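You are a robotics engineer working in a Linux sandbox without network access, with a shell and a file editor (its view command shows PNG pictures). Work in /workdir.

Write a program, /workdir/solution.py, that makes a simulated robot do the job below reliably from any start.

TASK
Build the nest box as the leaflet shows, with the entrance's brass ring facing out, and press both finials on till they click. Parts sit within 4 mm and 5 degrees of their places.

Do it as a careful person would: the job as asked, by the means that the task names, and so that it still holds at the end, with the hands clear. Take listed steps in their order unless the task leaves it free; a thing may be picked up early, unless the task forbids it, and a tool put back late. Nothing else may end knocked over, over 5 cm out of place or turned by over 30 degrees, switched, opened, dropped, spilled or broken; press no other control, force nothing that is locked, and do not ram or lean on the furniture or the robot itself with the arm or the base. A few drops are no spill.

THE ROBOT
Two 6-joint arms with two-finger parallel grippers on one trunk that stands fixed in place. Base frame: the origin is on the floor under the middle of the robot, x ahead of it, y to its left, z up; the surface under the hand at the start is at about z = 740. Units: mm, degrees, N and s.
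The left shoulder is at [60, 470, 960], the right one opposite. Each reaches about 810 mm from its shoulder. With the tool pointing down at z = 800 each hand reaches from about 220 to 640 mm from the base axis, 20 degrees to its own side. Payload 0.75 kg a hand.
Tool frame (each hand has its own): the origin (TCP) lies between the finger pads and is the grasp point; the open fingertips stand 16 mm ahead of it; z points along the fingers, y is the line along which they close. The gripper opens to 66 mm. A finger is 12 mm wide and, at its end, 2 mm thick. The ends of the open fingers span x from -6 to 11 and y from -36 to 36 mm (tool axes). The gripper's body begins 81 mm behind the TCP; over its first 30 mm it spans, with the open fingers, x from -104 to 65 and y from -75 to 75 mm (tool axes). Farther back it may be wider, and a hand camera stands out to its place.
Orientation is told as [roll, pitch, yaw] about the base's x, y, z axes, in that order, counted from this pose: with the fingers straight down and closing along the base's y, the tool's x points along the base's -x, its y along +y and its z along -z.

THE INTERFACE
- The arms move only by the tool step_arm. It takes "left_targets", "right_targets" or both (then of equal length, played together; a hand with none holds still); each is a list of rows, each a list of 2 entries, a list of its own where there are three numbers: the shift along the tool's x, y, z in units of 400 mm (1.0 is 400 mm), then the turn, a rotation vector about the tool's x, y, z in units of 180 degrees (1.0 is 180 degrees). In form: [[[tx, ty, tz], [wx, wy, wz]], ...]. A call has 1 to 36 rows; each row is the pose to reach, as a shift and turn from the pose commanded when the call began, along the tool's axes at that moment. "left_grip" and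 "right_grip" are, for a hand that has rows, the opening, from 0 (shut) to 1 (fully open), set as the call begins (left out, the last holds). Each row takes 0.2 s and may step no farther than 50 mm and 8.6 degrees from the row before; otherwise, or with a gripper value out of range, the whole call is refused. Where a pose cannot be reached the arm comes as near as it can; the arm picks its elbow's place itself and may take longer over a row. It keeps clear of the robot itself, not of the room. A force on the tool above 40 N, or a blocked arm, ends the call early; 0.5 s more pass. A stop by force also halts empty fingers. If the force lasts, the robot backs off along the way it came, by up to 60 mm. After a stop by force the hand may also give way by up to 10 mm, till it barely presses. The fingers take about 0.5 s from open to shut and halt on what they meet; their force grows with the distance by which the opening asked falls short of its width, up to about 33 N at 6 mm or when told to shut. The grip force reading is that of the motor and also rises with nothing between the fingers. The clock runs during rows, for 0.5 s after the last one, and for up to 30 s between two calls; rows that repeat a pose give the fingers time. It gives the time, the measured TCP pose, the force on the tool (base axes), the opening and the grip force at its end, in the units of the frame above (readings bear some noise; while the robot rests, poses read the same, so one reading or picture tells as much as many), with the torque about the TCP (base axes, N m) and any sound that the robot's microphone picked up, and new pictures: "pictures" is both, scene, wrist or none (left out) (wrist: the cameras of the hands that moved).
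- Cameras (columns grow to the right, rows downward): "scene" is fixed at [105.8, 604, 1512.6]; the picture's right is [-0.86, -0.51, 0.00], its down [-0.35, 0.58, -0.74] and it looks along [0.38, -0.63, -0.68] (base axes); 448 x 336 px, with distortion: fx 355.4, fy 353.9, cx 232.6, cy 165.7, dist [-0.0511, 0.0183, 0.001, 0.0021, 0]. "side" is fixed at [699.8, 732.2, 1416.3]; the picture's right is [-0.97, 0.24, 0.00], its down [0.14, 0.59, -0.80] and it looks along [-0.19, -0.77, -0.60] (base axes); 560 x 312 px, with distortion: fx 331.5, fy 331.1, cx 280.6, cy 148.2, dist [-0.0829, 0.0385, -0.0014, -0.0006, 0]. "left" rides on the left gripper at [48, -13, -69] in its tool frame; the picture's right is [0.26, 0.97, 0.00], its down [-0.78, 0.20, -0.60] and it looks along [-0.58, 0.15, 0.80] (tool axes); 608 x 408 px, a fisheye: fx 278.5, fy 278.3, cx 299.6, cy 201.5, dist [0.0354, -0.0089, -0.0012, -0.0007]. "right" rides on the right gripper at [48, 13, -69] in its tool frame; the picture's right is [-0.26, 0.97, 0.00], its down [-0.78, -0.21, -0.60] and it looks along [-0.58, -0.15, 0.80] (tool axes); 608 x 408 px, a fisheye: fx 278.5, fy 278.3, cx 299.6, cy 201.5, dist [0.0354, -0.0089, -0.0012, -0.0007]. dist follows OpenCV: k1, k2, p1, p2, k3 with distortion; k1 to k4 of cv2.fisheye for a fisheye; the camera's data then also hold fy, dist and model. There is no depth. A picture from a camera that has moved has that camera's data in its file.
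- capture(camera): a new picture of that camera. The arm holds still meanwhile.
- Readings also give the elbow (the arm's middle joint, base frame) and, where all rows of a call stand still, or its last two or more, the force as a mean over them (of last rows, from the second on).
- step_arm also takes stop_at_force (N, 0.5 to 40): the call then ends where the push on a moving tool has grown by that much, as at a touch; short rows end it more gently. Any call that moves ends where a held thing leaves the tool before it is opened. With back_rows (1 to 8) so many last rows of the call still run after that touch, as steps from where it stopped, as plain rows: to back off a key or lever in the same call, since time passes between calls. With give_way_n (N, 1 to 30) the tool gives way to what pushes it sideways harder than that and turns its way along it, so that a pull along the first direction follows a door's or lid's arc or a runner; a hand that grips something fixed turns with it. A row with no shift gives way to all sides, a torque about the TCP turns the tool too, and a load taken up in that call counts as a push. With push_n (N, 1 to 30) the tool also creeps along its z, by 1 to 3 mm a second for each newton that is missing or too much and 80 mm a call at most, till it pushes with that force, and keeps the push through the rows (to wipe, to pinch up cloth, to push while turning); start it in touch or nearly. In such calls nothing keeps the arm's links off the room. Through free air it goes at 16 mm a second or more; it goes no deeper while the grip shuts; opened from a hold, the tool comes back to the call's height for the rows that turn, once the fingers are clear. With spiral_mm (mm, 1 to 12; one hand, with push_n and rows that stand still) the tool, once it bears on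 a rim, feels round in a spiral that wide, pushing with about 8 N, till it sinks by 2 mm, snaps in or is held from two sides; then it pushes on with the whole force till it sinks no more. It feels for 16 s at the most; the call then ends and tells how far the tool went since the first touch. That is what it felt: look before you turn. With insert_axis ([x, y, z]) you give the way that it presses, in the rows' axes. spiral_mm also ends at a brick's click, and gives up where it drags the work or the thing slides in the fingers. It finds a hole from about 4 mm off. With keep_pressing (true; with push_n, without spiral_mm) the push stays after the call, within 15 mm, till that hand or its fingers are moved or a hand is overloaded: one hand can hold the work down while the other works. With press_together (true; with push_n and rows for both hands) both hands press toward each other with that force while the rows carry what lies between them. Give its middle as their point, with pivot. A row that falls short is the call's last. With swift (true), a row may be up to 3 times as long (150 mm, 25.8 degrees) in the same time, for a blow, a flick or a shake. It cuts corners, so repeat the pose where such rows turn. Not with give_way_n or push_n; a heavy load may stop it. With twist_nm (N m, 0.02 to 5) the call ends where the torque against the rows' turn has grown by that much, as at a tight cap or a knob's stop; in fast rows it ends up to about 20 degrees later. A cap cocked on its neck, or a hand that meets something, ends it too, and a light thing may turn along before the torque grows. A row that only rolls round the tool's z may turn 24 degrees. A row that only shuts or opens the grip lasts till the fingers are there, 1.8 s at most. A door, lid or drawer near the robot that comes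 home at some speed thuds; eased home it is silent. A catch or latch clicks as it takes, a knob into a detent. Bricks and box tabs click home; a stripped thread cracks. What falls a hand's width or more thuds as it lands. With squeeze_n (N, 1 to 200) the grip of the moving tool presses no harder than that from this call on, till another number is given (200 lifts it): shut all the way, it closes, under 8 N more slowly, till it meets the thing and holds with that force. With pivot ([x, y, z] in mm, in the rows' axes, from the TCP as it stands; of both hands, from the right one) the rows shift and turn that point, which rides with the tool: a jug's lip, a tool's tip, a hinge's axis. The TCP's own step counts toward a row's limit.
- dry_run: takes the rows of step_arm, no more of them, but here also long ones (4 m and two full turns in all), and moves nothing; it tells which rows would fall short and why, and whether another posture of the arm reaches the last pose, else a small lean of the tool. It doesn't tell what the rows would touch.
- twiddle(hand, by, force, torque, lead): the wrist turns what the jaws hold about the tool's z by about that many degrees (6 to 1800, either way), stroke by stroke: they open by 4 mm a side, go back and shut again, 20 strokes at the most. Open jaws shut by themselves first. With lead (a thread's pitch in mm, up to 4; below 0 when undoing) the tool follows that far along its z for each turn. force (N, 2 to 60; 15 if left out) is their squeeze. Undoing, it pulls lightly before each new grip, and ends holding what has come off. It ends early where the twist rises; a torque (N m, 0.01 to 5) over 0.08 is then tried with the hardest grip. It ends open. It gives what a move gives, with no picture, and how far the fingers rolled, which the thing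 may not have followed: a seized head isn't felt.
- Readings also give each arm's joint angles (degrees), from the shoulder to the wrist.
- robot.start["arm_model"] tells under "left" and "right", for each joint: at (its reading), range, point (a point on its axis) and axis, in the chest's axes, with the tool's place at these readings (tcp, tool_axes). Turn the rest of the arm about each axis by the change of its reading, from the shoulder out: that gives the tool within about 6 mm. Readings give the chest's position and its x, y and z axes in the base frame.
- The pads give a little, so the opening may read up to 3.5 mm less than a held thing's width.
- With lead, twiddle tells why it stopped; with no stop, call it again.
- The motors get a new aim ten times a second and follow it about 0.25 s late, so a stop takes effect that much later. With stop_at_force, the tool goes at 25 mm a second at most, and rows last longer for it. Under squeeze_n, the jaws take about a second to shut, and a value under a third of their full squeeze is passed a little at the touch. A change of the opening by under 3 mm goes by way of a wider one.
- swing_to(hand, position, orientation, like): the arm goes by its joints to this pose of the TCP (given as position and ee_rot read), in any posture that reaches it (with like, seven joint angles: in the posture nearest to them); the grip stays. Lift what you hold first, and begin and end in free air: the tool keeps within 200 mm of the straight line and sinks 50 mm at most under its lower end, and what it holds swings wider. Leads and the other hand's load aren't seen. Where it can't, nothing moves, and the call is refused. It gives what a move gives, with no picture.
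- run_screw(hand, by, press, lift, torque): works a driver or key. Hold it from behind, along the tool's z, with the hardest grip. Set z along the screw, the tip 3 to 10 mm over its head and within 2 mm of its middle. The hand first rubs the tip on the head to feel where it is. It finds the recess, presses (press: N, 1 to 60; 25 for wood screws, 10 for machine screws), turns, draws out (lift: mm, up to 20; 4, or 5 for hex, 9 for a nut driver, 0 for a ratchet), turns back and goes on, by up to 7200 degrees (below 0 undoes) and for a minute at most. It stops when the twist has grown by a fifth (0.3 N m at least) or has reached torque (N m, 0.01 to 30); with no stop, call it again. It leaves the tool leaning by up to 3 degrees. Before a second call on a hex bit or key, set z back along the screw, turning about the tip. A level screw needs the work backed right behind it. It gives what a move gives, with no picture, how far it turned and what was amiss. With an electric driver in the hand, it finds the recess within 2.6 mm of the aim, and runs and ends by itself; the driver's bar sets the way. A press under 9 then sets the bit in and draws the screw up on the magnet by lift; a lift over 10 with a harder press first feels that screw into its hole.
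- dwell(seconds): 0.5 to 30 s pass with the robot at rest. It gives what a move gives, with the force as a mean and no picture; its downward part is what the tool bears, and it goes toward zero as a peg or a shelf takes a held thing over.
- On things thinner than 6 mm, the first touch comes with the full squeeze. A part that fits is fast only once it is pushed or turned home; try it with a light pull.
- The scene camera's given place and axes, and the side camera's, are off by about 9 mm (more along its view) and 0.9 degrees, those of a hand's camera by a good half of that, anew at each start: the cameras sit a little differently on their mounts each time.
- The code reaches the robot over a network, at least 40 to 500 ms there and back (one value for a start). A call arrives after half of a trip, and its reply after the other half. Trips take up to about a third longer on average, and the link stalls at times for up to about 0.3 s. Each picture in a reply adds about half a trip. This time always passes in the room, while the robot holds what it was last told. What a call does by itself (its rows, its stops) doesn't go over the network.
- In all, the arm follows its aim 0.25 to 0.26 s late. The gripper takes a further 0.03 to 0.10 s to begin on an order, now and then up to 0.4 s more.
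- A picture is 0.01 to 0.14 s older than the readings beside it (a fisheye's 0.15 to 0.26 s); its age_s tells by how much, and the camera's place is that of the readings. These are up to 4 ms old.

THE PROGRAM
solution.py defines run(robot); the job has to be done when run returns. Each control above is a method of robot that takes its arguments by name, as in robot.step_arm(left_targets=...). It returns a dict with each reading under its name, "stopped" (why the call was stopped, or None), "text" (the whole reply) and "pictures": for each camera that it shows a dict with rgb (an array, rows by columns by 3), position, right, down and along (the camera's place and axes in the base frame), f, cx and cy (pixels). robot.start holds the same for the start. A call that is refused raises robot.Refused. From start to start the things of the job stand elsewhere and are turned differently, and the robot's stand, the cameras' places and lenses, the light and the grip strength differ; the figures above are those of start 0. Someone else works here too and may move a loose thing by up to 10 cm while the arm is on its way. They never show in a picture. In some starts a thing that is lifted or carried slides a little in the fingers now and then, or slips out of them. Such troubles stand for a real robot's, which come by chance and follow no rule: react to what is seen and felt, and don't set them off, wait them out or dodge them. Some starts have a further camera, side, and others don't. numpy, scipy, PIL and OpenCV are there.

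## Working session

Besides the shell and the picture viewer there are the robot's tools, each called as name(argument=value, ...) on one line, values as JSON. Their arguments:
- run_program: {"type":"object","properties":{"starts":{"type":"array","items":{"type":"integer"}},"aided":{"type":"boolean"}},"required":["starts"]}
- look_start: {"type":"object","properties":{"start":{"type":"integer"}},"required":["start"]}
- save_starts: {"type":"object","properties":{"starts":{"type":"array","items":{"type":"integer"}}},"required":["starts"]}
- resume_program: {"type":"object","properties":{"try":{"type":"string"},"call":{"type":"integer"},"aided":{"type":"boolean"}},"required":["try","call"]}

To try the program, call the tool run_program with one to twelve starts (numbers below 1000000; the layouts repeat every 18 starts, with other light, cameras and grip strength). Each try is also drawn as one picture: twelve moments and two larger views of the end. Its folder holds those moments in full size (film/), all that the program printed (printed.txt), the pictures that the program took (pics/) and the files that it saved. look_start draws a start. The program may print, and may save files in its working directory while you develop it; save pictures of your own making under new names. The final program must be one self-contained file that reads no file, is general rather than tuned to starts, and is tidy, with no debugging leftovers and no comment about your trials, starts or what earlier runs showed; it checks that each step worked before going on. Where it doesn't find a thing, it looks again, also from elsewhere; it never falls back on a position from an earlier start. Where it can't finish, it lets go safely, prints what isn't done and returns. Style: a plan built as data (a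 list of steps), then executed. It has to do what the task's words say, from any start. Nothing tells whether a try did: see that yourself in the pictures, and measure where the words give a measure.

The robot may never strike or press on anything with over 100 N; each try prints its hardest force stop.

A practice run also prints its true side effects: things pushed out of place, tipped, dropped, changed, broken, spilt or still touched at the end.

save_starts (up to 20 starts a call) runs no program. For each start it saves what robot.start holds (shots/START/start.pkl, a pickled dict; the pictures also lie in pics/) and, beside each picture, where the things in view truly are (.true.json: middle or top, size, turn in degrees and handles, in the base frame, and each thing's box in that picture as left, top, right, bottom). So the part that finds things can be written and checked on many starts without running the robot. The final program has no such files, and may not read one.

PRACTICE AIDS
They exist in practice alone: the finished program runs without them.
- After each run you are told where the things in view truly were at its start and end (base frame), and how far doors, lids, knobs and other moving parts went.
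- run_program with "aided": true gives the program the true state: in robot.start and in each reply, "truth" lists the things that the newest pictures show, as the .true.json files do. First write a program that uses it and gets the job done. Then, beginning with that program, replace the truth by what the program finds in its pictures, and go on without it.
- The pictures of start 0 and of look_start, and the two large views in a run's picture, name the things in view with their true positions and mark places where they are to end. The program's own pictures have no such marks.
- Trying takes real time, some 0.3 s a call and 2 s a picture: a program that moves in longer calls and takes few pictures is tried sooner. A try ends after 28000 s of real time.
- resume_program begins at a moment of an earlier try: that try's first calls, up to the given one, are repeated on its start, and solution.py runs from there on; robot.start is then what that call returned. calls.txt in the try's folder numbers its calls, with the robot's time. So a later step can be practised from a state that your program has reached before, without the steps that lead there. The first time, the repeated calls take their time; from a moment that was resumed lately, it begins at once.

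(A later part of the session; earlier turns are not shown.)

```bash
cd /workdir; cat src/f_paths.py src/g_drive.py src/h_scout.py
```

```text
# ---------------------------------------------------------------- free paths

BEAM = Shape().box((-200, -650, 700), (175, 650, 830), edges=False).finish(40)


def gap_between(a, A, b, B, within):
    if norm(apply(A, a.middle) - apply(B, b.middle)) > a.radius + b.radius + within:
        return within
    T = inv(B) @ A
    corners = apply(T, a.corners)
    if (corners.min(0) > b.high + within).any() or (corners.max(0) < b.low - within).any():
        return within
    return min(b.gap(apply(T, a.skin), within), a.gap(apply(inv(T), b.skin), within))


class Room:
    """What one arm has to keep clear of. others lists the other arm's postures; load is what rides with the tool."""

    def __init__(self, world, arm, ignore=(), others=None):
        self.arm = arm
        bodies = [body for body in world.bodies if body not in ignore]
        self.things = [(body.shape, body.pose(), 0.0) for body in bodies if body.carrier() is not arm]
        self.things.append((BEAM, np.eye(4), 10.0))
        self.load = [(body.shape, inv(arm.tool()) @ body.pose()) for body in bodies if body.carrier() is arm]
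        other = world.other(arm)
        for q in [other.q] if others is None else others:
            self.things += [(shape, T, 20.0) for shape, T in other.bulk(q, other.width)]
            if others and other.held:
                self.things.append((other.held.shape, other.tool(q) @ other.held.local, 0.0))
        self.middles = np.array([apply(T, shape.middle) for shape, T, _ in self.things])
        self.radii = np.array([shape.radius + extra for shape, _, extra in self.things])

    def gap(self, movers, within=30.0, enough=-1e9):
        for shape, T in movers:
            within = min(within, (shape.corners @ T[2, :3]).min() + T[2, 3] - TABLE)
            for i in np.nonzero(norm(self.middles - apply(T, shape.middle)) < self.radii + shape.radius + within)[0]:
                thing, place, extra = self.things[i]
                within = min(within, gap_between(shape, T, thing, place, max(0.0, within + extra)) - extra)
                if within < enough:
                    return within
        return within

    def gap_at(self, q, width, within=30.0, enough=-1e9):
        T = self.arm.tool(q)
        movers = [(shape, T @ local) for shape, local in self.load] + self.arm.bulk(q, width)
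        return self.gap(movers, within, enough)

    def passable(self, a, b, width, ends):
        """Whether the straight way in joint space is free; less room is asked for near the tight ends."""
        length, gone = max(1.0, travel_length(b - a)), 0.0
        while gone < length:
            q = a + (b - a) * gone / length
            needed = min([18.0] + [gap - 3 + 0.12 * travel_length(q - end) for end, gap in ends])
            gap = self.gap_at(q, width, 60.0, needed)
            if gap < needed:
                return False
            gone += max(8.0, gap - needed + 8)
        return True

    def route(self, start, goal, width):
        """Joint angles to pass through on a free way to goal."""
        arm, random = self.arm, np.random.default_rng(0)
        ends = [(q, self.gap_at(q, width)) for q in (start, goal)]
        trees = [[[start]], [[goal]]]
        if self.passable(start, goal, width, ends):
            return [goal]
        for attempt in range(260):
            mine, theirs = trees[attempt % 2], trees[1 - attempt % 2]
            branch = mine[0 if attempt < 8 else random.integers(len(mine))]
            if attempt < 8:
                q = arm.solve(shifted(arm.tool(branch[-1]), UP * (50 + 45 * (attempt // 2))))
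            else:
                q = branch[-1] + random.uniform(0, 0.7) * (theirs[0][0] - branch[-1]) * random.integers(2)
                q = np.clip(q + random.normal([0, -12, 0, 0, 0, 0], [8, 12, 12, 12, 15, 12]), LOWEST, HIGHEST)
            if q is None or not self.passable(branch[-1], q, width, ends):
                continue
            mine.append(branch + [q])
            for other in sorted(theirs, key=lambda way: travel_length(np.diff([q] + way[::-1], axis=0)).sum())[:3]:
                if self.passable(q, other[-1], width, ends):
                    way = mine[-1] + other[::-1]
                    return (way[::-1] if attempt % 2 else way)[1:]
        raise Trouble('no free way for the %s arm' % arm.name)


def travel_length(change):
    """About how far the hand's outermost point goes with this change of the joints."""
    return norm(change * LEVER) * 1.2


def vantage(world, arm, points, distance, cost, shun=(), others=None):
    """Joint angles from which the arm's camera sees the points well. cost rates the direction of view."""
    points = np.atleast_2d(points)
    centre, eye = points.mean(0), arm.mount()[:3, 3]
    straight = math.degrees(math.atan2(*(centre - arm.shoulder)[1::-1]))
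    ray = unit([-0.36, 0.1 * -arm.side, 1.0])
    options = []
    for heading, tilt, roll in itertools.product(range(-80, 81, 20), range(-15, 76, 15), (0, 150, -150, 75, -75)):
        R = aim((0, 0, 0), straight + heading, tilt, roll)[:3, :3]
        if all(R @ ray @ old < 0.94 for old in shun):
            far = np.array([1.0, 1.3, 1.7, 2.3])
            tools = np.array([pose(centre - R @ (eye + ray * distance * k), R) for k in far])
            prices = 30 * (far - 1) + arm.strain(tools) + cost(R @ ray)
            options += [(price + travel_length(q - arm.q) / 60, q)
                        for price, q in zip(prices, arm.solve_all(tools)) if price < math.inf]
    room, best = Room(world, arm, others=others), (math.inf, None)
    for price, q in sorted(options, key=lambda option: option[0])[:400]:
        if price > best[0]:
            break
        if room.gap_at(q, OPEN, 25.0, 24.0) > 24:
            hidden = world.hidden(arm, points, arm.camera(q))
            best = min(best, (price + 120 * hidden.mean(), q), key=lambda option: option[0])
    return best[1]
# ---------------------------------------------------------------- driving the arms

FRICTION = np.array([0.16, 1.1, 0.33, 0.25, 0.25, 0.2])
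RUN, LEAST_RUN = 16.0, np.array([0.35, 0.6, 0.5, 0.0, 0.5, 0.0])
STIFFNESS = np.array([2.0, 2.6, 4.6, 0.9, 0.9, 0.9])


def miss_of(T, goal):
    return np.concatenate([goal[:3, 3] - T[:3, 3], turn_of(goal[:3, :3] @ T[:3, :3].T)])


def stray(T, goal, points, axis):
    """How far the points, which ride with the tool, lie from where they would be at goal: across axis and along it."""
    off = apply(T @ inv(goal), points).reshape(-1, 3) - points
    return norm(off - np.outer(off @ axis, axis)).max(), (off @ axis).min()


class Driver:
    """Moves the arms. Each joint trails its command by its friction, so the command leads by that much."""

    def __init__(self, robot):
        self.robot, self.world = robot, World(robot.start)
        self.reply, self.sounds = robot.start, []

    def call(self, name, **arguments):
        self.reply = getattr(self.robot, name)(**arguments)
        self.world.read(self.reply)
        self.sounds.append(str(self.reply.get('heard')))
        return self.reply

    def send(self, arm, commands, width=None, rest=0, **extra):
        """Plays joint commands as rows; tells whether they all ran."""
        rows, before = [], arm.command
        for q in commands:
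            step = inv(arm.chain(before)[2]) @ arm.chain(q)[2]
            count = int(max(norm(step[:3, 3]) / 42, norm(turn_of(step)) / 7.5, np.abs(q - before).max() / 12)) + 1
            rows += list(np.linspace(before, q, count + 1)[1:])
            before = q
        rows += [before] * rest
        for part in np.array_split(rows, 1 + (len(rows) - 1) // 36):
            back = inv(arm.chain(arm.command)[2])
            targets = [twist_of(back @ arm.chain(q)[2]) for q in part]
            arguments = {arm.name + '_targets': [[(t[:3] / 400).tolist(), (t[3:] / 180).tolist()] for t in targets]}
            if width is not None:
                arguments[arm.name + '_grip'] = min(1.0, width / OPEN)
            reply = self.call('step_arm', **arguments, **extra)
            arm.command = part[-1]
            short = reply['stopped'] or any('out of reach' in key for key in reply)
            if short:
                arm.command, arm.heading = arm.q.copy(), np.zeros(6)
            if arm.held and not self.holds(arm):
                raise Dropped('the %s left the fingers' % arm.held.kind)
            if short:
                return False
        return True

    @staticmethod
    def holds(arm):
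        return arm.width > 0.4 * arm.grip.width

    def follow(self, arm, path, width=None, rest=0, trust=0.8):
        """Takes the joints through the angles in path, and learns by the share trust from where they end."""
        commands, mark = [], arm.command - arm.heading * FRICTION
        for q in path:
            going = np.abs(q - mark) > 0.15
            arm.heading = np.where(going, np.sign(q - mark), arm.heading)
            mark = np.where(going, q, mark)
            commands.append(q + arm.heading * FRICTION)
        if not self.send(arm, commands, width, rest):
            return False
        arm.command = arm.command + trust * (arm.q + arm.heading * FRICTION - arm.command)
        return True

    def travel(self, arm, goal, width=None, tries=3):
        """Goes to the joint angles goal through free air."""
        wide = arm.width if width is None else max(width, arm.width)
        way = [arm.q] + Room(self.world, arm).route(arm.q, goal, wide)
        path = []
        for a, b in zip(way, way[1:]):
            count = 2 + int(max(travel_length(b - a) / 38, np.abs(b - a).max() / 7))
            part = np.arange(1, count + 1) / count
            path += list(a + (b - a) * (part - 0.6 * np.sin(2 * math.pi * part) / (2 * math.pi))[:, None])
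        if not self.follow(arm, path, width, rest=1):
            # A nearly straight arm takes its own friction for a push.
            if not tries or arm.q[2] > 50:
                raise Trouble('the %s arm was stopped on its way' % arm.name)
            self.travel(arm, goal, width, tries - 1)

    @staticmethod
    def joints(arm, T):
        q = arm.solve(T, -5)
        if q is None:
            raise Trouble('the %s arm cannot reach' % arm.name)
        return q

    def line(self, arm, start, goal, step):
        count = 1 + int(max(norm(goal[:3, 3] - start[:3, 3]), 3 * norm(turn_of(inv(start) @ goal))) / step - 0.01)
        return [self.joints(arm, blend(start, goal, i / count)) for i in range(1, count + 1)]

    def glide(self, arm, goal, step=12.0, start=None, **how):
        """Takes the tool straight to the pose goal."""
        return self.follow(arm, self.line(arm, arm.tool() if start is None else start, goal, step), **how)

    def run_up(self, arm, goal, axis, trust, point=None, past=0.0):
        """Backs off and comes along axis to goal, or so far past it, in even steps, so that each joint stops alike
        every time. Joints that would hardly move are set early and then kept still."""
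        q = self.joints(arm, goal)
        rates = arm.rates(q, goal[:3, 3] if point is None else point) * np.repeat([1, 3], 3)[:, None]
        wanted = np.append(RUN * axis, np.zeros(3))
        way = np.linalg.lstsq(rates, wanted, rcond=0.01)[0]
        idle = np.abs(way) < LEAST_RUN
        aside = idle * LEAST_RUN * np.sign(rates.T @ wanted + [20, 0, 0, 0, 0, 0])
        way = np.linalg.lstsq(rates * ~idle, wanted, rcond=0.01)[0]
        first = RUN - min(past, 0.0)
        lefts = np.append(first, np.linspace(first, -past, 1 + round((first + past) / 4))) / RUN
        path = [q - way * left - aside * max(0, 1 - max(0, i - 1) / 2) for i, left in enumerate(lefts)]
        self.follow(arm, path, trust=trust)

    def push(self, arm, force, point):
        """Commands the joints so far past where they are that the tool presses with this force at point."""
        torque = np.degrees(arm.rates(arm.q, point)[:3].T @ force) / 1000
        arm.heading = np.where(np.abs(torque) > 0.6 * FRICTION * STIFFNESS, np.sign(torque), 0)
        goal = arm.q + arm.heading * FRICTION + torque / STIFFNESS
        self.send(arm, np.linspace(arm.command, goal, 4)[1:], rest=1)

    def relax(self, arm):
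        arm.heading = np.zeros(6)
        self.send(arm, [arm.q])

    def grip(self, arm, width):
        self.send(arm, [], width, rest=3)

    def photo(self, arm):
        return View(arm, Shot(self.robot.capture(camera=arm.name)['pictures'][arm.name]), self.reply)

    def look(self, arm):
        view = self.photo(arm)
        self.world.see(arm, view.shot)
        return view


# ---------------------------------------------------------------- looking around

STOCK = {'leaflet': 1, 'post rack': 1, 'wall rack': 1, 'roof rack': 1, 'ridge': 1, 'gable': 2, 'finial': 2, 'perch': 1}
LOOKOUTS = [(280, 270, 1070, 10, -12, 0), (370, 90, 1040, 50, 35, 160), (540, 130, 1030, 35, 45, 160),
            (660, 300, 1030, 15, 45, 160)]
NOWHERE = pose((0, 0, -5000))


def found_doubt(kind):
    return ON_TABLE * [2.5, 2.5, 1, 1, 1, 130 / SHAPES[kind].radius]


class Scout(Driver):

    @property
    def floor(self):
        return self.world.of_kind('floor')[0]

    def park(self, arm):
        goal = arm.solve(aim((300, -330 * arm.side, 1090), 25 * arm.side, 15))
        if travel_length(goal - arm.q) > 60:
            self.travel(arm, goal)

    def reach(self, arm, tools, width=None):
        """Goes to the first of these poses of the tool; the other arm makes way for them all."""
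        world, other = self.world, self.world.other(arm)
        postures = [self.joints(arm, T) for T in tools]
        if not other.held:
            room = Room(world, other, [body for body in world.bodies if body is not arm.held], postures)
            direct = Room(world, arm, world.bodies)
            ends = [(arm.q, direct.gap_at(arm.q, OPEN))]
            if room.gap_at(other.q, OPEN) < 15 or not direct.passable(arm.q, postures[0], OPEN, ends):
                self.park(other)
        self.travel(arm, postures[0], width)

    def observe(self, arm, points, distance, cost, **wishes):
        """Looks at the points from a good place, if the arm has one."""
        q = vantage(self.world, arm, points, distance, cost, **wishes)
        if q is None:
            return None
        self.travel(arm, q, OPEN)
        return self.look(arm)

    def review(self, views):
        """Takes in the pictures once more, with all that is known by now; yields each in its turn."""
        world = self.world
        for arm in world.arms:
            world.cov[arm.slot, arm.slot] += np.diag(0.2 * ARM_DOUBT) ** 2
        for view in views:
            world.read(view.reply)
            world.see(view.arm, view.shot)
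            view.settle(world)
            yield view
        world.read(self.reply)
        world.table = table_outline(views)

    def hunt(self, kind, views):
        """The pose of a thing of this kind that is not yet known, or None."""
        taken = [footprint(body.shape, body.pose()) for body in self.world.bodies if body.middle()[2] > 0]
        T, _, (colour, edges, _) = LIKENESS[kind].hunt(views, self.world.table, taken)
        return T if colour + 2 * edges > (0.6 if kind == 'leaflet' else 1.15) else None

    def take_stock(self, kinds, views):
        world = self.world
        for kind in kinds:
            for _ in range(STOCK[kind] - len(world.of_kind(kind))):
                T = self.hunt(kind, views)
                if T is None:
                    break
                found = [world.add(kind, T, found_doubt(kind))]
                if kind in RACKS:
                    found += [world.add(RACKS[kind][0], pose(place), [0.7, 0.7, 0.3, 0.5, 0.5, 1], found[0])
                              for place in RACKS[kind][1]]
                for view, body in itertools.product(views, found):
                    view.blank(body.shape, view.back @ body.pose(), 5)

    def find_floor(self, views):
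        options = [(*LIKENESS['floor'].hunt([view], self.world.table)[:2], view) for view in views]
        T, score, view = max(options, key=lambda option: option[1])
        if score > 1.8:
            self.world.add('floor', T @ pose(R=rz(-90 * round(yaw_of(T) / 90))), ON_TABLE * [25, 25, 1, 1, 1, 5])
            views.sort(key=lambda other: other is not view)

    def groove_marks(self, view, post):
        """How well each quarter turn of the post suits this picture."""
        local, marks = post.local, []
        for yaw in range(0, 360, 90):
            post.local = local @ pose(R=rz(yaw))
            trace = self.world.traces(view.arm, view.shot, [post]).get(post)
            strengths = view.shot.crossings(trace.pixels, trace.normals, 1)[1][:, 0] if trace else np.zeros(0)
            marks.append((strengths ** 2 / (strengths ** 2 + 100) - 0.4).sum())
        post.local = local
        return np.array(marks)

    def ring_marks(self, view, wall):
        """For each face of the wall, how much this picture speaks for a brass ring: it is yellower than the wood."""
        marks = []
        for y in (-4.5, 4.5):
            points = apply(wall.pose(), [circle((0, y, 102), (0, 1, 0), radius, 24) for radius in (20, 31)])
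            pixels = view.pixels(points)
            shown = (view.shot.inside(pixels) & ~self.world.hidden(view.arm, np.vstack(points)).reshape(2, -1)).all(0)
            yellow = view.shot.sample(view.tone, pixels) @ [0.5, 0.5, -1]
            shown &= norm(pixels[0] - pixels[1]) > 3
            marks.append(((yellow[0] - yellow[1]) / 0.15 - 0.4).clip(-0.6, 1)[shown].sum())
        return np.array(marks)

    def tell_apart(self, views):
        """Finds which way the posts' grooves face, and which wall is the entrance and where its ring is."""
        world = self.world
        posts, walls = world.of_kind('post'), world.of_kind('wall')
        grooves, rings = np.zeros((len(posts), 4)), np.zeros((len(walls), 2))
        for view in self.review(views):
            grooves += [self.groove_marks(view, post) for post in posts]
            rings += [self.ring_marks(view, wall) for wall in walls]
        note('votes', *(grooves - grooves.max(1)[:, None]), *rings)
        for post, marks in zip(posts, grooves):
            world.relabel(post, 'post', 90 * marks.argmax())
        for number, face in sorted(np.ndindex(rings.shape), key=lambda index: -rings[index]):
            if rings.max() > 25:
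                break
            T = walls[number].pose() @ pose((0, 0, 102), rz(180 * face))
            view = self.observe(world.arms[int(T[1, 3] < 0)], apply(T, circle((0, -5, 0), (0, 1, 0), 20, 8)), 220,
                                cost=lambda way: 100 * abs(way @ T[:3, 1] - 0.7))
            if view:
                view.settle(world)
                rings += [self.ring_marks(view, wall) for wall in walls]
        if rings.max() <= 15:
            raise Trouble('could not tell which wall is the entrance')
        number, face = np.unravel_index(rings.argmax(), rings.shape)
        world.relabel(walls[number], 'entrance', 180 * face)

    def further_views(self, views):
        """Yields new pictures of the spots on the table that the views show least."""
        world = self.world
        spots = table_grid(40).reshape(-1, 3)
        spots = spots[depth_in(world.table, spots) > 20]
        for body in world.bodies:
            if body.middle()[2] > 0:
                spots = spots[depth_in(footprint(body.shape, body.pose()), spots) < -10]
        while len(spots):
            shown = sum(view.shot.sample(view.open, view.pixels(spots[None]))[0] for view in views)
            spot = spots[(shown + (spots[:, 0] - 500).clip(0) / 150).argmin()]
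            spots = spots[norm(spots - spot) > 130]
            view = self.inspect(spot)
            if view:
                yield view

    def inspect(self, spot):
        """A picture of this spot of the table from well above, or None."""
        for arm in sorted(self.world.arms, key=lambda arm: norm(arm.shoulder - spot)):
            if not arm.held:
                if not self.world.other(arm).held:
                    self.park(self.world.other(arm))
                view = self.observe(arm, spot, 290, cost=lambda way: 60 * (1 + way[2]))
                if view:
                    view.settle(self.world)
                    return view
        return None

    def survey(self):
        """Finds all the parts, and with them how the arms and their cameras truly stand."""
        world = self.world
        views = [View(arm, Shot(self.reply['pictures'][arm.name]), self.reply) for arm in world.arms]
        for arm in world.arms:
            self.park(world.other(arm))
            for x, y, z, heading, tilt, roll in LOOKOUTS:
                self.travel(arm, arm.solve(aim((x, -y * arm.side, z), heading * arm.side, tilt, roll * arm.side), -3))
                views.append(self.photo(arm))
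        self.identify(views)

    def identify(self, views):
        world = self.world
        list(self.review(views))
        for view in itertools.chain([None], itertools.islice(self.further_views(views), 10)):
            views += [view] if view else []
            if not world.of_kind('floor'):
                self.find_floor(views)
                list(self.review(views))
            self.take_stock(['leaflet', *RACKS], views)
            if all(world.of_kind(kind) for kind in RACKS) and not world.of_kind('entrance'):
                self.tell_apart(views)
            self.take_stock(STOCK, views)
            missing = [kind for kind, count in (STOCK | {'floor': 1}).items()
                       if kind != 'leaflet' and len(world.of_kind(kind)) < count]
            if not missing:
                list(self.review(views))
                return
        raise Trouble('could not find: ' + ', '.join(missing))

    def audit(self, view):
        """Marks the loose things that the picture should show and does not."""
        world = self.world
        doubtful = [body for body in world.of_kind('floor', *LYING)
                    if body.holder is None and body.seen > 15 and body.fit < 0.55]
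        if doubtful:
            view.settle(world)
        for body in doubtful:
            likeness, T = LIKENESS[body.kind], body.pose()
            points = apply(T, likeness.inner)
            body.local = NOWHERE
            pixels = view.pixels(points)
            pixels = pixels[view.shot.inside(pixels) & ~world.hidden(view.arm, points)]
            body.local = T
            if len(pixels) > 25:
                body.lost |= view.shot.sample(view.colours['table'].astype(np.float32), pixels[None]).mean() > 0.4

    def relocate(self, part):
        """Finds a thing anew that is not where it was."""
        world, before = self.world, part.pose()
        for arm in world.arms:
            if arm.tool()[2, 3] < TABLE + 130 and not arm.held:
                self.glide(arm, shifted(arm.tool(), UP * 70))
        first = self.inspect(before[:3, 3] * [1, 1, 0] + UP * TABLE)
        world.put(part, NOWHERE, ON_TABLE)
        views = []
        for view in filter(None, itertools.chain([first], itertools.islice(self.further_views(views), 10))):
            view.settle(world)
            views.append(view)
            T = self.hunt(part.kind, views)
            if T is not None:
                period = LIKENESS[part.kind].period
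                T = T @ pose(R=rz(period * round(yaw_of(inv(T) @ before) / period)))
                world.put(part, T, found_doubt(part.kind))
                world.see(view.arm, view.shot)
                part.lost = False
                note('RELOCATED', part.kind, before[:3, 3], part.pose()[:3, 3], part.fit)
                return
        raise Trouble('could not find the %s again' % part.kind)
```

```bash
cd /workdir; cat src/i_grips.py src/k_plan.py
```

```text
# ---------------------------------------------------------------- grips and places

X, Y = np.eye(3)[:2]
PAD = np.array([3.0, 0.0, 8.0])


class Grip:
    """The tool's pose in a part's frame. A loose grip will only do to bring the part nearer."""

    def __init__(self, T, width, price, loose, spare):
        self.T, self.width, self.price, self.loose = T, width, price, loose
        self.open, self.loosed = min(OPEN, width + spare), width + 8


def pinches(point, closing, ahead, tilts, width, price=0.0, loose=False, spare=16):
    grips = []
    for tilt, y in itertools.product(tilts, (closing, -closing)):
        z = turn(closing * tilt) @ ahead
        T = pose(point, np.array([np.cross(y, z), y, z]).T) @ pose(-PAD)
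        grips.append(Grip(T, width, price + (tilt / 40) ** 2, loose, spare))
    return grips


def around(point, tilts, width, **how):
    return [g for yaw in range(0, 360, 15) for g in pinches(point, rz(yaw) @ Y, -UP, tilts, width, **how)]


TILTS = (0, 12, -12, 24, -24, 36, -36, 48, -48, 60, -60, 72, -72)
WALL_GRIPS = [g for x, z in itertools.product((0, 12, -12, 24, -24), (119, 127, 131))
              for g in pinches((x, 0, z), Y, -UP, TILTS, 8, (x / 16) ** 2 + ((z - 119) / 8) ** 2)]
GRIPS = {
    'post': [g for closing in (X, Y) for g in pinches((0, 0, 106), closing, -UP, TILTS, 28)],
    'wall': WALL_GRIPS, 'entrance': WALL_GRIPS,
    'gable': pinches((0, 0, 42), Y, -UP, TILTS, 24) + around((0, 0, 84), (20, 40, 60), 7.7, price=3, loose=True),
    'roof': [g for end, inset in itertools.product((1, -1), (4, 12))
             for g in pinches((0, 0, 55 + end * (55 - inset)), Y, -end * UP, TILTS, 10, 1 - inset / 12)],
    'ridge': [g for x in (0, 25, -25, 65, -65)
              for g in pinches((x, 0, 14), Y, -UP, TILTS, 46, (x / 25) ** 2, loose=abs(x) > 30)],
    'finial': around((0, 0, 13), (0, 15, 30, 45, 60), 22),
    'perch': pinches((-19, 0, 4), Y, -UP, (-14, -24, -36), 13.2)
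    + pinches((-19, 0, 4), Y, -UP, (0, 18, 36, -50), 13.2, loose=True),
    'floor': [g for quarter, y in itertools.product(range(0, 360, 90), (PITCH, -PITCH))
              for g in pinches(rz(quarter) @ [72, y, 18], rz(quarter) @ X, -UP, (0, 12, -12, 24, -24), 16, spare=8)],
}
HALF_TURN = [np.eye(4), pose(R=rz(180))]
SAME = {
    'floor': [np.eye(4)], 'post': [np.eye(4)], 'entrance': [np.eye(4)], 'wall': HALF_TURN, 'gable': HALF_TURN,
    'ridge': HALF_TURN, 'roof': HALF_TURN + [pose((0, 0, 110), rx(180)) @ T for T in HALF_TURN],
    'finial': [pose(R=rz(a)) for a in range(0, 360, 15)], 'perch': [pose(R=rx(a)) for a in range(0, 360, 15)],
}


class Place:
    """Where a part sits in the floor board's frame. It goes in along axis by depth; its points meet parts of the
    kind onto."""

    def __init__(self, kind, T, axis, depth, points, onto):
        self.kind, self.T, self.axis, self.depth, self.onto = kind, T, unit(axis), depth, onto
        self.mouth = apply(T, points) - self.axis * depth

    def at(self, out):
        return shifted(self.T, -self.axis * out)

    def frame(self, world):
        """The floor board's pose, bent to suit where the mating parts truly stand."""
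        floor = world.of_kind('floor')[0]
        mates = [body for body in world.of_kind(self.onto) if body.home is not None]
        if not mates:
            return floor.pose()
        mates = [min(mates, key=lambda body: norm(apply(body.home, body.shape.middle) - p)) for p in self.mouth]
        found = np.array([apply(mate.local @ inv(mate.home), p) for mate, p in zip(mates, self.mouth)])
        R = turn(np.degrees(np.cross(unit(self.mouth[-1] - self.mouth[0]), unit(found[-1] - found[0]))))
        return floor.pose() @ pose(found.mean(0), R) @ pose(-self.mouth.mean(0))


def post_place(x, y):
    return Place('post', pose((x * PITCH, y * PITCH, 18), rz(math.degrees(math.atan2(y, x)) + 135)), -UP, 16,
                 [(0, 0, -16)], None)


def wall_place(kind, yaw):
    return Place(kind, pose(R=rz(yaw)) @ pose((0, -PITCH, 18)), -UP, 140, [(46, 0, 0), (-46, 0, 0)], 'post')


def gable_place(x):
    return Place('gable', pose((x * PITCH, 0, 158), rz(90)), -UP, 12, [(PITCH, 0, 0), (-PITCH, 0, 0)], 'post')


def roof_place(y):
    out, up = unit([0, y, 1]), unit([0, -y, 1])
    T = pose([0, y * 53.9, 190.1] + 5 * out - 55 * up, np.array([np.cross(out, up), out, up]).T)
    return Place('roof', T, -out, 15, [(PITCH, -5, 55), (-PITCH, -5, 55)], 'gable')


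def finial_place(x):
    return Place('finial', pose((x * PITCH, 0, 251)), -UP, 10, [(0, 0, 0)], 'gable')


PERCH_PLACE = Place('perch', pose((-60, 0, 78)), X, 16, [(16, 0, 0)], 'entrance')
RIDGE_PLACE = Place('ridge', pose((0, 0, 229)), -UP, 32, [(PITCH, 0, 0), (-PITCH, 0, 0)], 'gable')
REACH_BACK, LIFT, HOVER = 50.0, 40.0, 4.5


def backed(T, part=1.0):
    """Where the hand waits before it takes the grip T, and where it goes after letting go."""
    T = np.array(T)
    way = unit(0.6 * (UP - T[..., 2:3, 1] * T[..., :3, 1]) - T[..., :3, 2])
    T[..., :3, 3] += part * REACH_BACK * way
    return T


class Station:
    """Where a hand takes or leaves a part. Each of the ways is a row of the part's poses that ends at rest."""

    def __init__(self, world, part, ways, tight=False):
        self.world, self.part, self.ways, self.tight = world, part, np.array(ways), tight
        self.grips, self.known, self.rooms = GRIPS[part.kind], {}, {}
        tools = self.ways[:, ::-1, None] @ np.array([grip.T for grip in self.grips])
        self.tools = np.concatenate([tools, backed(tools[:, :1], 0.4), backed(tools[:, :1])], 1)
        self.price = {arm: arm.strain(self.tools).max(1) for arm in world.arms}

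    def fits(self, arm, T, width):
        if arm not in self.rooms:
            self.rooms[arm] = Room(self.world, arm, [self.part], others=())
        room, hand = self.rooms[arm], arm.hand(T, width)
        return room.gap(hand[:2], 2.0, 0.8) >= 0.8 and room.gap(hand[2:] + arm.links(arm.solve(T)), 9.0, 8.0) >= 8

    def free(self, arm, way, number):
        """Whether the arm and its hand are clear of everything with this grip."""
        if (arm, way, number) not in self.known:
            grip = self.grips[number]
            width = grip.loosed if self.tight else grip.open
            self.known[arm, way, number] = all(self.fits(arm, T, width) for T in self.tools[way, :, number])
        return self.known[arm, way, number]


def resting(world, part, T):
    return Station(world, part, [[shifted(T, UP * LIFT) @ same, T @ same] for same in SAME[part.kind]])


def seat(world, part, place, frame):
    outs = (place.depth + HOVER + RUN, place.depth / 2, 0)
    return Station(world, part, [[frame @ place.at(out) @ same for out in outs] for same in SAME[part.kind]], True)


Move = collections.namedtuple('Move', 'price part arm grip way')


def firm(arm, grip):
    return not grip.loose


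def anyhow(arm, grip):
    return True


def prices(source, target, allowed):
    return np.array([source.price[arm][0] + target.price[arm]
                     + [grip.price if allowed(arm, grip) else np.inf for grip in source.grips]
                     for arm in source.world.arms])


def cheapest(source, target, allowed=firm, limit=1000):
    """The best move from source to target in one grip, or None."""
    total = prices(source, target, allowed)
    for index in np.argsort(total, None)[:min(limit, np.isfinite(total).sum())]:
        side, way, number = np.unravel_index(index, total.shape)
        arm = source.world.arms[side]
        if source.free(arm, 0, number) and target.free(arm, way, number):
            return Move(total[side, way, number], source.part, arm, source.grips[number], way)
    return None


def passing(source, target, allowed):
    """The price, the two moves and the pose in the air by which a board goes from hand to hand, edge to edge."""
    world, part, best = source.world, source.part, (math.inf, None, None, None)
    for x, z, roll, yaw in itertools.product((300, 370), (960, 1060), (90, -90), (0, 180, 20, 200, -20, 160)):
        T = pose((x, 0, z), rz(yaw) @ rx(roll)) @ pose(-part.shape.middle)
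        air = Station(world, part, [[T]])
        first = cheapest(source, air, allowed)
        second = first and cheapest(air, target, lambda arm, grip: allowed(arm, grip) and arm is not first.arm
                                    and norm(apply(grip.T, PAD) - apply(first.grip.T, PAD)) > 80)
        if second and first.price + second.price < best[0]:
            best = (first.price + second.price, first, second, T)
    return best


# ---------------------------------------------------------------- room on the table

SITE = np.array([365.0, 35.0])


def on_table(world, outline, margin):
    return depth_in(world.table, outline).min() >= margin


def site_for(world):
    """Where both arms can work on the floor board, and it has few things in its way."""
    floor, best = world.of_kind('floor')[0], (math.inf, None)
    outlines = {body: footprint(body.shape, body.pose()) for body in world.bodies if body is not floor}
    for x, y in itertools.product(range(330, 500, 10), range(-40, 121, 10)):
        T = pose((x, y, TABLE))
        there, swept = footprint(floor.shape, T), footprint(floor.shape, floor.pose(), T)
        if on_table(world, there, -18):
            price = (((x, y) - SITE) ** 2 / [900, 400]).sum()
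            for body, outline in outlines.items():
                if body.kind in LYING:
                    price += 1.5 * in_way(body, outline, there, swept)
                else:
                    price += max(0.0, 25 - apart(outline, there)) ** 2 / 60 + 100 * (apart(outline, swept) < 0)
            best = min(best, (price, T), key=lambda option: option[0])
    if best[1] is None:
        raise Trouble('no room on the table to build')
    return best[1]


def in_way(body, outline, there, swept):
    return apart(outline, swept) < 12 or apart(outline, there) < (50 if body.kind == 'gable' else 12)


def staging(world, part, place, frame, keep_clear):
    """A move that sets the part down on the table where it can be taken for its place, and that spot."""
    source, target = resting(world, part, part.pose()), seat(world, part, place, frame)
    others = [footprint(body.shape, body.pose()) for body in world.bodies if body is not part]
    yaws = {'finial': [0], 'perch': [-30, 0, 30]}.get(part.kind, range(0, 180, 30))
    spots = []
    for x, y, yaw in itertools.product(range(280, 541, 30), range(-480, 481, 30), yaws):
        T = pose((x, y, TABLE + LYING[part.kind]), rz(yaw))
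        outline = footprint(part.shape, T)
        if on_table(world, outline, 8) and all(apart(outline, area) > 55 for area in keep_clear):
            room = min(apart(outline, other) for other in others)
            if room > 22:
                spots.append((norm(T[:2, 3] - part.middle()[:2]) / 200 + 60 / room, T))
    rated = []
    for price, T in sorted(spots, key=lambda spot: spot[0])[:400:1 if len(SAME[part.kind]) < 5 else 3]:
        spot = resting(world, part, T)
        rated.append((price + prices(source, spot, anyhow).min() + prices(spot, target, firm).min(), price, spot, T))
    best = (math.inf, None, None)
    for least, price, spot, T in sorted(rated, key=lambda option: option[0])[:120]:
        if least + 1 >= best[0]:
            break
        first = cheapest(source, spot, anyhow, 200)
        second = first and cheapest(spot, target, firm, 200)
        if second and price + first.price + second.price < best[0]:
            best = (price + first.price + second.price, first, T @ SAME[part.kind][first.way])
    return best


# ---------------------------------------------------------------- the plan

PLACES = [
    ('far right post', post_place(1, -1)), ('far left post', post_place(1, 1)),
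    ('near right post', post_place(-1, -1)), ('near left post', post_place(-1, 1)),
    ('right wall', wall_place('wall', 0)), ('back wall', wall_place('wall', 90)), ('left wall', wall_place('wall', 180)),
    ('entrance wall', wall_place('entrance', -90)), ('perch', PERCH_PLACE),
    ('back gable', gable_place(1)), ('front gable', gable_place(-1)),
    ('left roof board', roof_place(1)), ('right roof board', roof_place(-1)), ('ridge bar', RIDGE_PLACE),
    ('back finial', finial_place(1)), ('front finial', finial_place(-1)),
]
PLAN = [
    ('find the parts', Builder.survey),
    ('bring the floor board within reach', Builder.prepare, [place for _, place in PLACES]),
    *[('fit the ' + name, Builder.fit, place) for name, place in PLACES],
    ('take the hands clear', Builder.retire),
]
TRIES = 4


def carry_out(builder, skill, *arguments):
    for left in reversed(range(TRIES)):
        try:
            builder.find_lost()
            return skill(builder, *arguments)
        except Trouble as trouble:
            note('TROUBLE', trouble)
            builder.recover(trouble)
            if not left:
                raise


def run(robot):
    builder = Builder(robot)
    for number, (_, *step) in enumerate(PLAN):
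        try:
            carry_out(builder, *step)
        except (Trouble, robot.Refused) as trouble:
            print('Stopped:', trouble)
            print('Not done:', '; '.join(step[0] for step in PLAN[number:]))
            return
        note('STEP', number)
    print('The nest box is built.')
```

```bash
cd /workdir; cat src/j_skills.py
```

```text
# ---------------------------------------------------------------- handling

SLIP = np.array([1.5, 0.3, 1.5, 0.8, 2.0, 0.8])
WIDER = [ON_TABLE * [size, size, 1, 1, 1, size / 2.5] for size in (5, 14)]


class Handler(Scout):

    def hold_look(self, arm, slip=1.0):
        """Measures anew how the part lies between the fingers."""
        part = arm.held
        pad = inv(part.local) @ pose(PAD)
        self.world.loosen(part, SLIP * slip, pad)
        view = self.look(arm)
        self.world.insist(view, part, part, [SLIP * [3, 1, 3, 2, 3, 2], SLIP * [6, 2, 6, 3, 7, 3]], pad)
        self.audit(view)
        note('  held', part.fit, twist_of(part.local @ arm.grip.T), arm.width)
        return view

    def take(self, arm, part, grip):
        world, planned = self.world, part.pose() @ grip.T
        self.reach(arm, [backed(planned), planned], grip.open)
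        view = self.look(arm)
        if part.carrier() is None:
            world.insist(view, part, part.holder if part.holder and part.home is None else part, WIDER)
        self.audit(view)
        goal = part.pose() @ grip.T
        note('  sighted', part.fit, part.seen, miss_of(planned, goal))
        if any(body.lost for body in world.bodies) or norm(goal[:3, 3] - planned[:3, 3]) > 14:
            raise Trouble('things have been moved')
        axis = unit(goal[:3, 3] - backed(goal)[:3, 3])
        near = shifted(goal, -axis * (RUN + 12))
        self.glide(arm, near, trust=0.8)
        self.glide(arm, goal, 4, near, trust=0.6)
        for _ in range(4):
            across, along = stray(arm.tool(), goal, apply(goal, PAD), axis)
            note('  at grip', across, along)
            if across < 1.8 and abs(along) < 1.8:
                break
            self.run_up(arm, goal, axis, 0.6)
        self.close_on(arm, part, grip, max(across, abs(along)) < 5)

    def close_on(self, arm, part, grip, there=True):
        if there:
            self.grip(arm, 0)
        note('  width', arm.width, self.reply[arm.name + '_finger_force'])
        if not there or not self.gripped(arm, grip):
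            self.let_go(arm, grip.open)
            self.world.loosen(part, ON_TABLE * 3)
            raise Trouble('the fingers did not get hold of the %s' % part.kind)
        off = twist_of(inv(grip.T) @ inv(part.pose()) @ arm.tool()) * [1, 0, 1, 0, 1, 0]
        local = inv(grip.T @ nudge(off))
        part.origin = (part.holder, part.local)
        self.world.put(part, local, [1.2, 0.6, 1.2, 1, 1.5, 1], arm, inv(local) @ pose(PAD))
        arm.held, arm.grip = part, grip

    @staticmethod
    def gripped(arm, grip):
        return abs(arm.width + 1 - grip.width) < 3.5

    def let_go(self, arm, width):
        arm.held = None
        self.grip(arm, width)
        self.glide(arm, backed(arm.tool()), 9)

    def lift(self, arm):
        self.glide(arm, shifted(arm.tool(), UP * LIFT), 7)

    def carry(self, arm, *poses):
        self.reach(arm, [T @ inv(arm.held.local) for T in poses])
        return self.hold_look(arm)

    def lower(self, arm, goal):
        """Lets the part down to the pose goal and lets go of it there."""
        world, part = self.world, arm.held
        self.carry(arm, shifted(goal, UP * LIFT), goal)
        self.glide(arm, shifted(goal, UP * 22) @ inv(part.local), 8)
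        self.glide(arm, shifted(goal, -UP) @ inv(part.local), 3, trust=0)
        miss = miss_of(part.pose(), goal)
        note('  down', miss)
        if miss[2] < -3:
            self.push(arm, -3 * UP, part.middle())
        self.relax(arm)
        miss *= [1, 1, 0, 0, 0, 1]
        world.put(part, pose(goal[:3, 3] - miss[:3], turn(-miss[3:]) @ goal[:3, :3]), found_doubt(part.kind))
        self.let_go(arm, arm.grip.open)
        view = self.look(arm)
        world.insist(view, part, part, WIDER)
        self.audit(view)
        note('MOVED', part.fit, miss_of(part.pose(), goal))

    def set_down(self, move, goal):
        price, part, arm, grip, _ = move
        note('MOVE', part.kind, arm.name, price, grip.T[:3, 3], part.middle(), goal[:2, 3], yaw_of(goal))
        self.take(arm, part, grip)
        self.lift(arm)
        self.lower(arm, goal)

    def pass_on(self, first, second, T):
        """One hand takes a part and holds it out for the other."""
        note('PASS', first.arm.name, first.price, second.price, T[:3, 3], first.grip.T[:3, 2], second.grip.T[:3, 2])
        part, giver = first.part, first.arm
        self.take(giver, part, first.grip)
        origin = part.origin
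        self.lift(giver)
        self.park(second.arm)
        self.carry(giver, T)
        self.take(second.arm, part, second.grip)
        part.origin = origin
        self.let_go(giver, first.grip.open + 10)
        self.park(giver)

    def drag(self, move, goal):
        world = self.world
        price, floor, arm, grip, _ = move
        note('DRAG', arm.name, price, grip.T[:3, 3])
        self.take(arm, floor, grip)
        world.hand_over(floor, None)
        self.glide(arm, shifted(goal @ grip.T, UP * 2), 6, trust=0)
        self.relax(arm)
        there = arm.tool() @ inv(grip.T)
        world.put(floor, pose((*there[:2, 3], TABLE), rz(yaw_of(there))), ON_TABLE * [2, 2, 1, 1, 1, 8], None,
                  pose(grip.T[:3, 3]))
        self.let_go(arm, grip.loosed)
        view = self.look(arm)
        world.insist(view, floor, floor, WIDER)
        self.audit(view)
        note('floor', floor.fit, twist_of(floor.pose()), twist_of(goal))

    def find_lost(self):
        for body in self.world.bodies:
            if body.lost:
                self.relocate(body)

    def recover(self, trouble):
        """Empties the hands after a step went wrong, and finds out where things are."""
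        world = self.world
        for arm in world.arms:
            part = arm.held
            if part is self.floor:
                part.lost = True
                self.let_go(arm, arm.grip.loosed)
            elif part:
                holder, local = part.origin
                origin = local if holder is None else holder.pose() @ local
                if self.holds(arm):
                    self.lower(arm, origin)
                else:
                    self.seek_dropped(arm, origin)
        self.find_lost()

    def seek_dropped(self, arm, origin):
        world, part = self.world, arm.held
        world.put(part, origin, found_doubt(part.kind))
        self.let_go(arm, OPEN)
        view = self.inspect(part.middle())
        if view:
            world.insist(view, part, part, WIDER)
        if part.fit < 0.55:
            if part.kind not in LYING:
                raise Trouble('the %s has fallen where it cannot be picked up' % part.kind)
            part.lost = True


# ---------------------------------------------------------------- putting together

TAP, LEAN, CLICK_FORCES = 8.5, 16.0, (6, 10, 15, 21, 28)
PLAY = {'floor': ON_TABLE * [0.6, 0.6, 0, 0, 0, 0.3], 'post': [0.1, 0.1, 0.1, 0.6, 0.6, 0.3]}


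def leaning(place, side, angle, edge, height):
    """A wall's pose over its grooves when it leans to one side; edge and height tell where its lowest edge is."""
    return place.T @ pose((0, side * edge, place.depth + height), rx(-side * angle)) @ pose((0, -4 * side, 0))


class Fitting:
    """The work of putting the part that an arm holds into its place."""

    def __init__(self, builder, arm, place, same):
        self.builder, self.world, self.arm, self.place, self.same = builder, builder.world, arm, place, same
        self.part, self.helper, self.sights = arm.held, self.world.other(arm), []
        self.axis = builder.floor.pose()[:3, :3] @ place.axis
        self.start = place.at(place.depth)
        if place.depth > 100:
            self.side = min((1, -1), key=lambda side: arm.strain(self.tool(leaning(place, side, LEAN, 1, RUN))))
            self.start = leaning(place, self.side, LEAN, 1, 0)

    def tool(self, T):
        """The tool's pose that puts the part at T in the floor board's frame."""
        return self.place.frame(self.world) @ T @ self.same @ inv(self.part.local)

    def mouth(self):
        return apply(self.place.frame(self.world), self.place.mouth)

    def off(self, T):
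        return stray(self.arm.tool(), self.tool(T), self.mouth(), self.axis)

    def depth(self):
        return self.off(self.place.at(self.place.depth))[1]

    def state(self):
        return twist_of(inv(self.place.frame(self.world) @ self.place.T) @ self.part.pose() @ inv(self.same))

    def come(self, past, trust):
        self.builder.run_up(self.arm, self.tool(self.start), self.axis, trust, self.mouth().mean(0), past)

    def push(self, force):
        self.builder.push(self.arm, self.axis * force, self.mouth().mean(0))

    def course(self):
        """Poses of the tool all along the way that it will go."""
        place = self.place
        tools = [self.tool(place.at(out)) for out in np.linspace(place.depth + RUN, 0, 2 + int(place.depth / 50))]
        return [shifted(self.tool(self.start), -self.axis * (HOVER + RUN))] + tools + [backed(tools[-1])]

    def jostle(self):
        for body in self.world.bodies:
            if body.home is not None or body.kind == 'floor':
                self.world.loosen(body, PLAY.get(body.kind, [0.5, 0.5, 0.2, 0.3, 0.3, 0.3]))

    def watch(self, anew=False, slip=0.4):
        """Looks at the part and its place with the other hand's camera."""
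        builder, part, view = self.builder, self.part, None
        self.world.loosen(part, SLIP * slip, inv(part.local) @ pose(PAD))
        if anew:
            postures = [self.arm.q] + [builder.joints(self.arm, T) for T in self.course()]
            view = builder.observe(self.helper, self.mouth() - self.axis * 5, 170,
                                   lambda way: 60 * abs(way @ self.axis - 0.6), shun=self.sights[-2:], others=postures)
            self.sights.append(unit(self.mouth().mean(0) - self.helper.camera()[:3, 3]))
        view = view or builder.look(self.helper)
        note('  watched', part.fit, self.state(), self.sights[-1] if anew else '')
        return view

    def bring(self):
        builder = self.builder
        builder.reach(self.arm, self.course())
        view = builder.hold_look(self.arm)
        if builder.floor.seen > 60 and builder.floor.fit < 0.5:
            self.world.insist(view, builder.floor, builder.floor, WIDER)
        if builder.floor.lost:
            builder.relocate(builder.floor)
            self.bring()

    def hover(self, anew):
        self.come(-HOVER - 3, 0.8)
        self.watch(anew)
        for _ in range(4):
            self.come(-HOVER, 0.5)
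            note('  hover', self.off(self.start))
            if self.off(self.start)[0] < 1.6:
                break

    def rock_in(self):
        """Dips the leaning wall's lowest edge into the grooves, draws it against their side and rights the wall."""
        arm, builder = self.arm, self.builder
        steps = [(LEAN, 1, h, 0) for h in (1.5, -1)] + [(LEAN, 1, -1.5, dip) for dip in (2, 4)]
        steps += [(LEAN, edge, -1.5, 4) for edge in (4, 7, 10, 13)]
        steps += [(LEAN * left, edge, h, 5) for left, edge, h in zip(
            np.linspace(0.9, 0, 10), (13, 12, 11, 10, 10, 9, 8, 7, 5, 4), np.linspace(-2, -7, 10))]
        lever = math.radians(norm((self.mouth().mean(0) - arm.shoulder)[:2]))
        path = [builder.joints(arm, self.tool(leaning(self.place, self.side, *step))) + [0, dip / lever, 0, 0, 0, 0]
                for *step, dip in steps]
        builder.follow(arm, path, trust=0)

    def enter(self):
        """Tries to start the part in its place; tells whether it went in."""
        if self.place.depth > 100:
            self.rock_in()
        else:
            self.come(TAP, 0)
            if 1.2 < self.depth() < 5:
                note('  half', self.state())
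                self.push(5)
        self.jostle()
        note('  felt', self.state())
        if self.place.depth > 20 and self.depth() > 4:
            self.builder.hold_look(self.arm, 2)
        note('  tap', self.state(), 'IN' if self.depth() > 4.5 else '--')
        return self.depth() > 4.5

    def drive_home(self):
        """Takes the part the rest of the way; tells whether it sits."""
        arm, builder, depth = self.arm, self.builder, self.place.depth
        home, out = self.tool(self.place.T), depth - self.depth()
        while out > 0:
            step = min(out + 1, 32)
            builder.glide(arm, shifted(home, -self.axis * (out - step)), 5, shifted(home, -self.axis * out), trust=0)
            out -= step
            note('  in', out, self.state(), arm.force)
            if depth - self.depth() - out > 9:
                break
        for force in CLICK_FORCES if self.place.kind == 'finial' else (2.5 if self.place.kind == 'perch' else 4, 7):
            if self.clicked() or (force == 7 and self.depth() > depth - 2):
                break
            self.push(force)
            note('  push', force, self.state(), arm.force, arm.width)
        builder.relax(arm)
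        self.jostle()
        self.watch(slip=1.5)
        if not self.sits() or self.part.fit < 0.5:
            builder.hold_look(arm, 2)
        note('  seated', self.state(), self.sits())
        return self.sits()

    def clicked(self):
        return self.place.kind == 'finial' and any('snap' in sound or 'click' in sound for sound in self.builder.sounds)

    def sits(self):
        across, along = self.off(self.place.T)
        return self.clicked() or (across < 5 and along > -3.2)

    def withdraw(self):
        out = max(0.0, self.depth()) + HOVER + 4
        self.builder.glide(self.arm, shifted(self.arm.tool(), -self.axis * out), 6, trust=0)
        self.builder.hold_look(self.arm, 2)
        self.builder.glide(self.arm, self.course()[0], 12)

    def run(self):
        self.builder.sounds.clear()
        self.bring()
        for attempt in range(10):
            self.hover(attempt % 2 == 0)
            if self.enter() and self.drive_home():
                return
            self.withdraw()
        raise Trouble('the %s would not go into its place' % self.place.kind)


class Builder(Handler):

    def __init__(self, robot):
        super().__init__(robot)
        self.site, self.failed = None, set()

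    def untried(self, arm, grip):
        return not grip.loose and (arm, grip) not in self.failed

    def fetch(self, place):
        """Takes a part in a grip that will do for its place, and tells that move."""
        world = self.world
        for _ in range(3):
            frame = place.frame(world)
            parts = [part for part in world.of_kind(place.kind) if part.home is None]
            target, sources = seat(world, parts[0], place, frame), [resting(world, part, part.pose()) for part in parts]
            moves = [cheapest(source, target, self.untried) for source in sources]
            move = min(filter(None, moves), key=lambda move: move.price, default=None)
            if move and move.price < 6:
                break
            if place.kind == 'roof':
                price, first, second, T = min((passing(source, target, self.untried) for source in sources),
                                              key=lambda option: option[0])
                if first and not (move and move.price < price + 2):
                    self.failed.add((second.arm, second.grip))
                    self.pass_on(first, second, T)
                    return second
            if place.kind not in LYING:
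                break
            area = [footprint(self.floor.shape, frame)]
            price, first, spot = min((staging(world, part, place, frame, area) for part in parts),
                                     key=lambda option: option[0])
            if first is None or (move and move.price < price):
                break
            self.set_down(first, spot)
            self.find_lost()
        if move is None:
            raise Trouble('found no way to take the %s to its place' % place.kind)
        note('FIT', place.kind, round(move.price, 1), move.arm.name, move.part.middle(), 'z',
             (move.part.pose() @ move.grip.T)[:3, 2], move.grip.T[:3, 3])
        self.failed.add((move.arm, move.grip))
        self.take(move.arm, move.part, move.grip)
        self.lift(move.arm)
        return move

    def fit(self, place):
        world = self.world
        _, part, arm, grip, way = self.fetch(place)
        same = SAME[place.kind][way]
        Fitting(self, arm, place, same).run()
        world.hand_over(part, self.floor)
        self.let_go(arm, grip.loosed)
        part.home = place.T @ same
        self.failed.clear()
        world.loosen(part, np.ones(6))
        self.audit(self.look(arm))
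        note('DONE', part.fit, twist_of(inv(place.T) @ part.local @ inv(same)))

    def clear_site(self, places):
        """Chooses a site within reach of both arms and sets aside the parts that lie in the way."""
        world, floor = self.world, self.floor
        self.site = site = site_for(world)
        note('SITE', site[:2, 3])
        for _ in range(10):
            self.find_lost()
            there, swept = footprint(floor.shape, site), footprint(floor.shape, floor.pose(), site)
            parts = [part for part in world.of_kind(*LYING)
                     if in_way(part, footprint(part.shape, part.pose()), there, swept)]
            if not parts:
                return
            for part in parts:
                place = next(place for place in places if place.kind == part.kind)
                _, move, spot = staging(world, part, place, site, [swept])
                if move:
                    self.set_down(move, spot)
                    break
            else:
                break
        raise Trouble('found no way to clear the table')

    def prepare(self, places):
        """Draws the floor board to a cleared site."""
        world, floor = self.world, self.floor
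        self.clear_site(places)
        for _ in range(5):
            self.find_lost()
            miss = miss_of(floor.pose(), self.site)
            if norm(miss[:3]) < 12 and abs(miss[5]) < 5:
                return
            source = Station(world, floor, [[floor.pose()]])
            for share in (1, 0.6, 0.3):
                goal = blend(floor.pose(), self.site, share)
                move = cheapest(source, Station(world, floor, [[blend(floor.pose(), goal, 0.5), goal]]))
                if move:
                    self.drag(move, goal)
                    break
        raise Trouble('the floor board could not be brought within reach')

    def retire(self):
        for arm in sorted(self.world.arms, key=lambda arm: -arm.tool()[2, 3]):
            self.park(arm)
```

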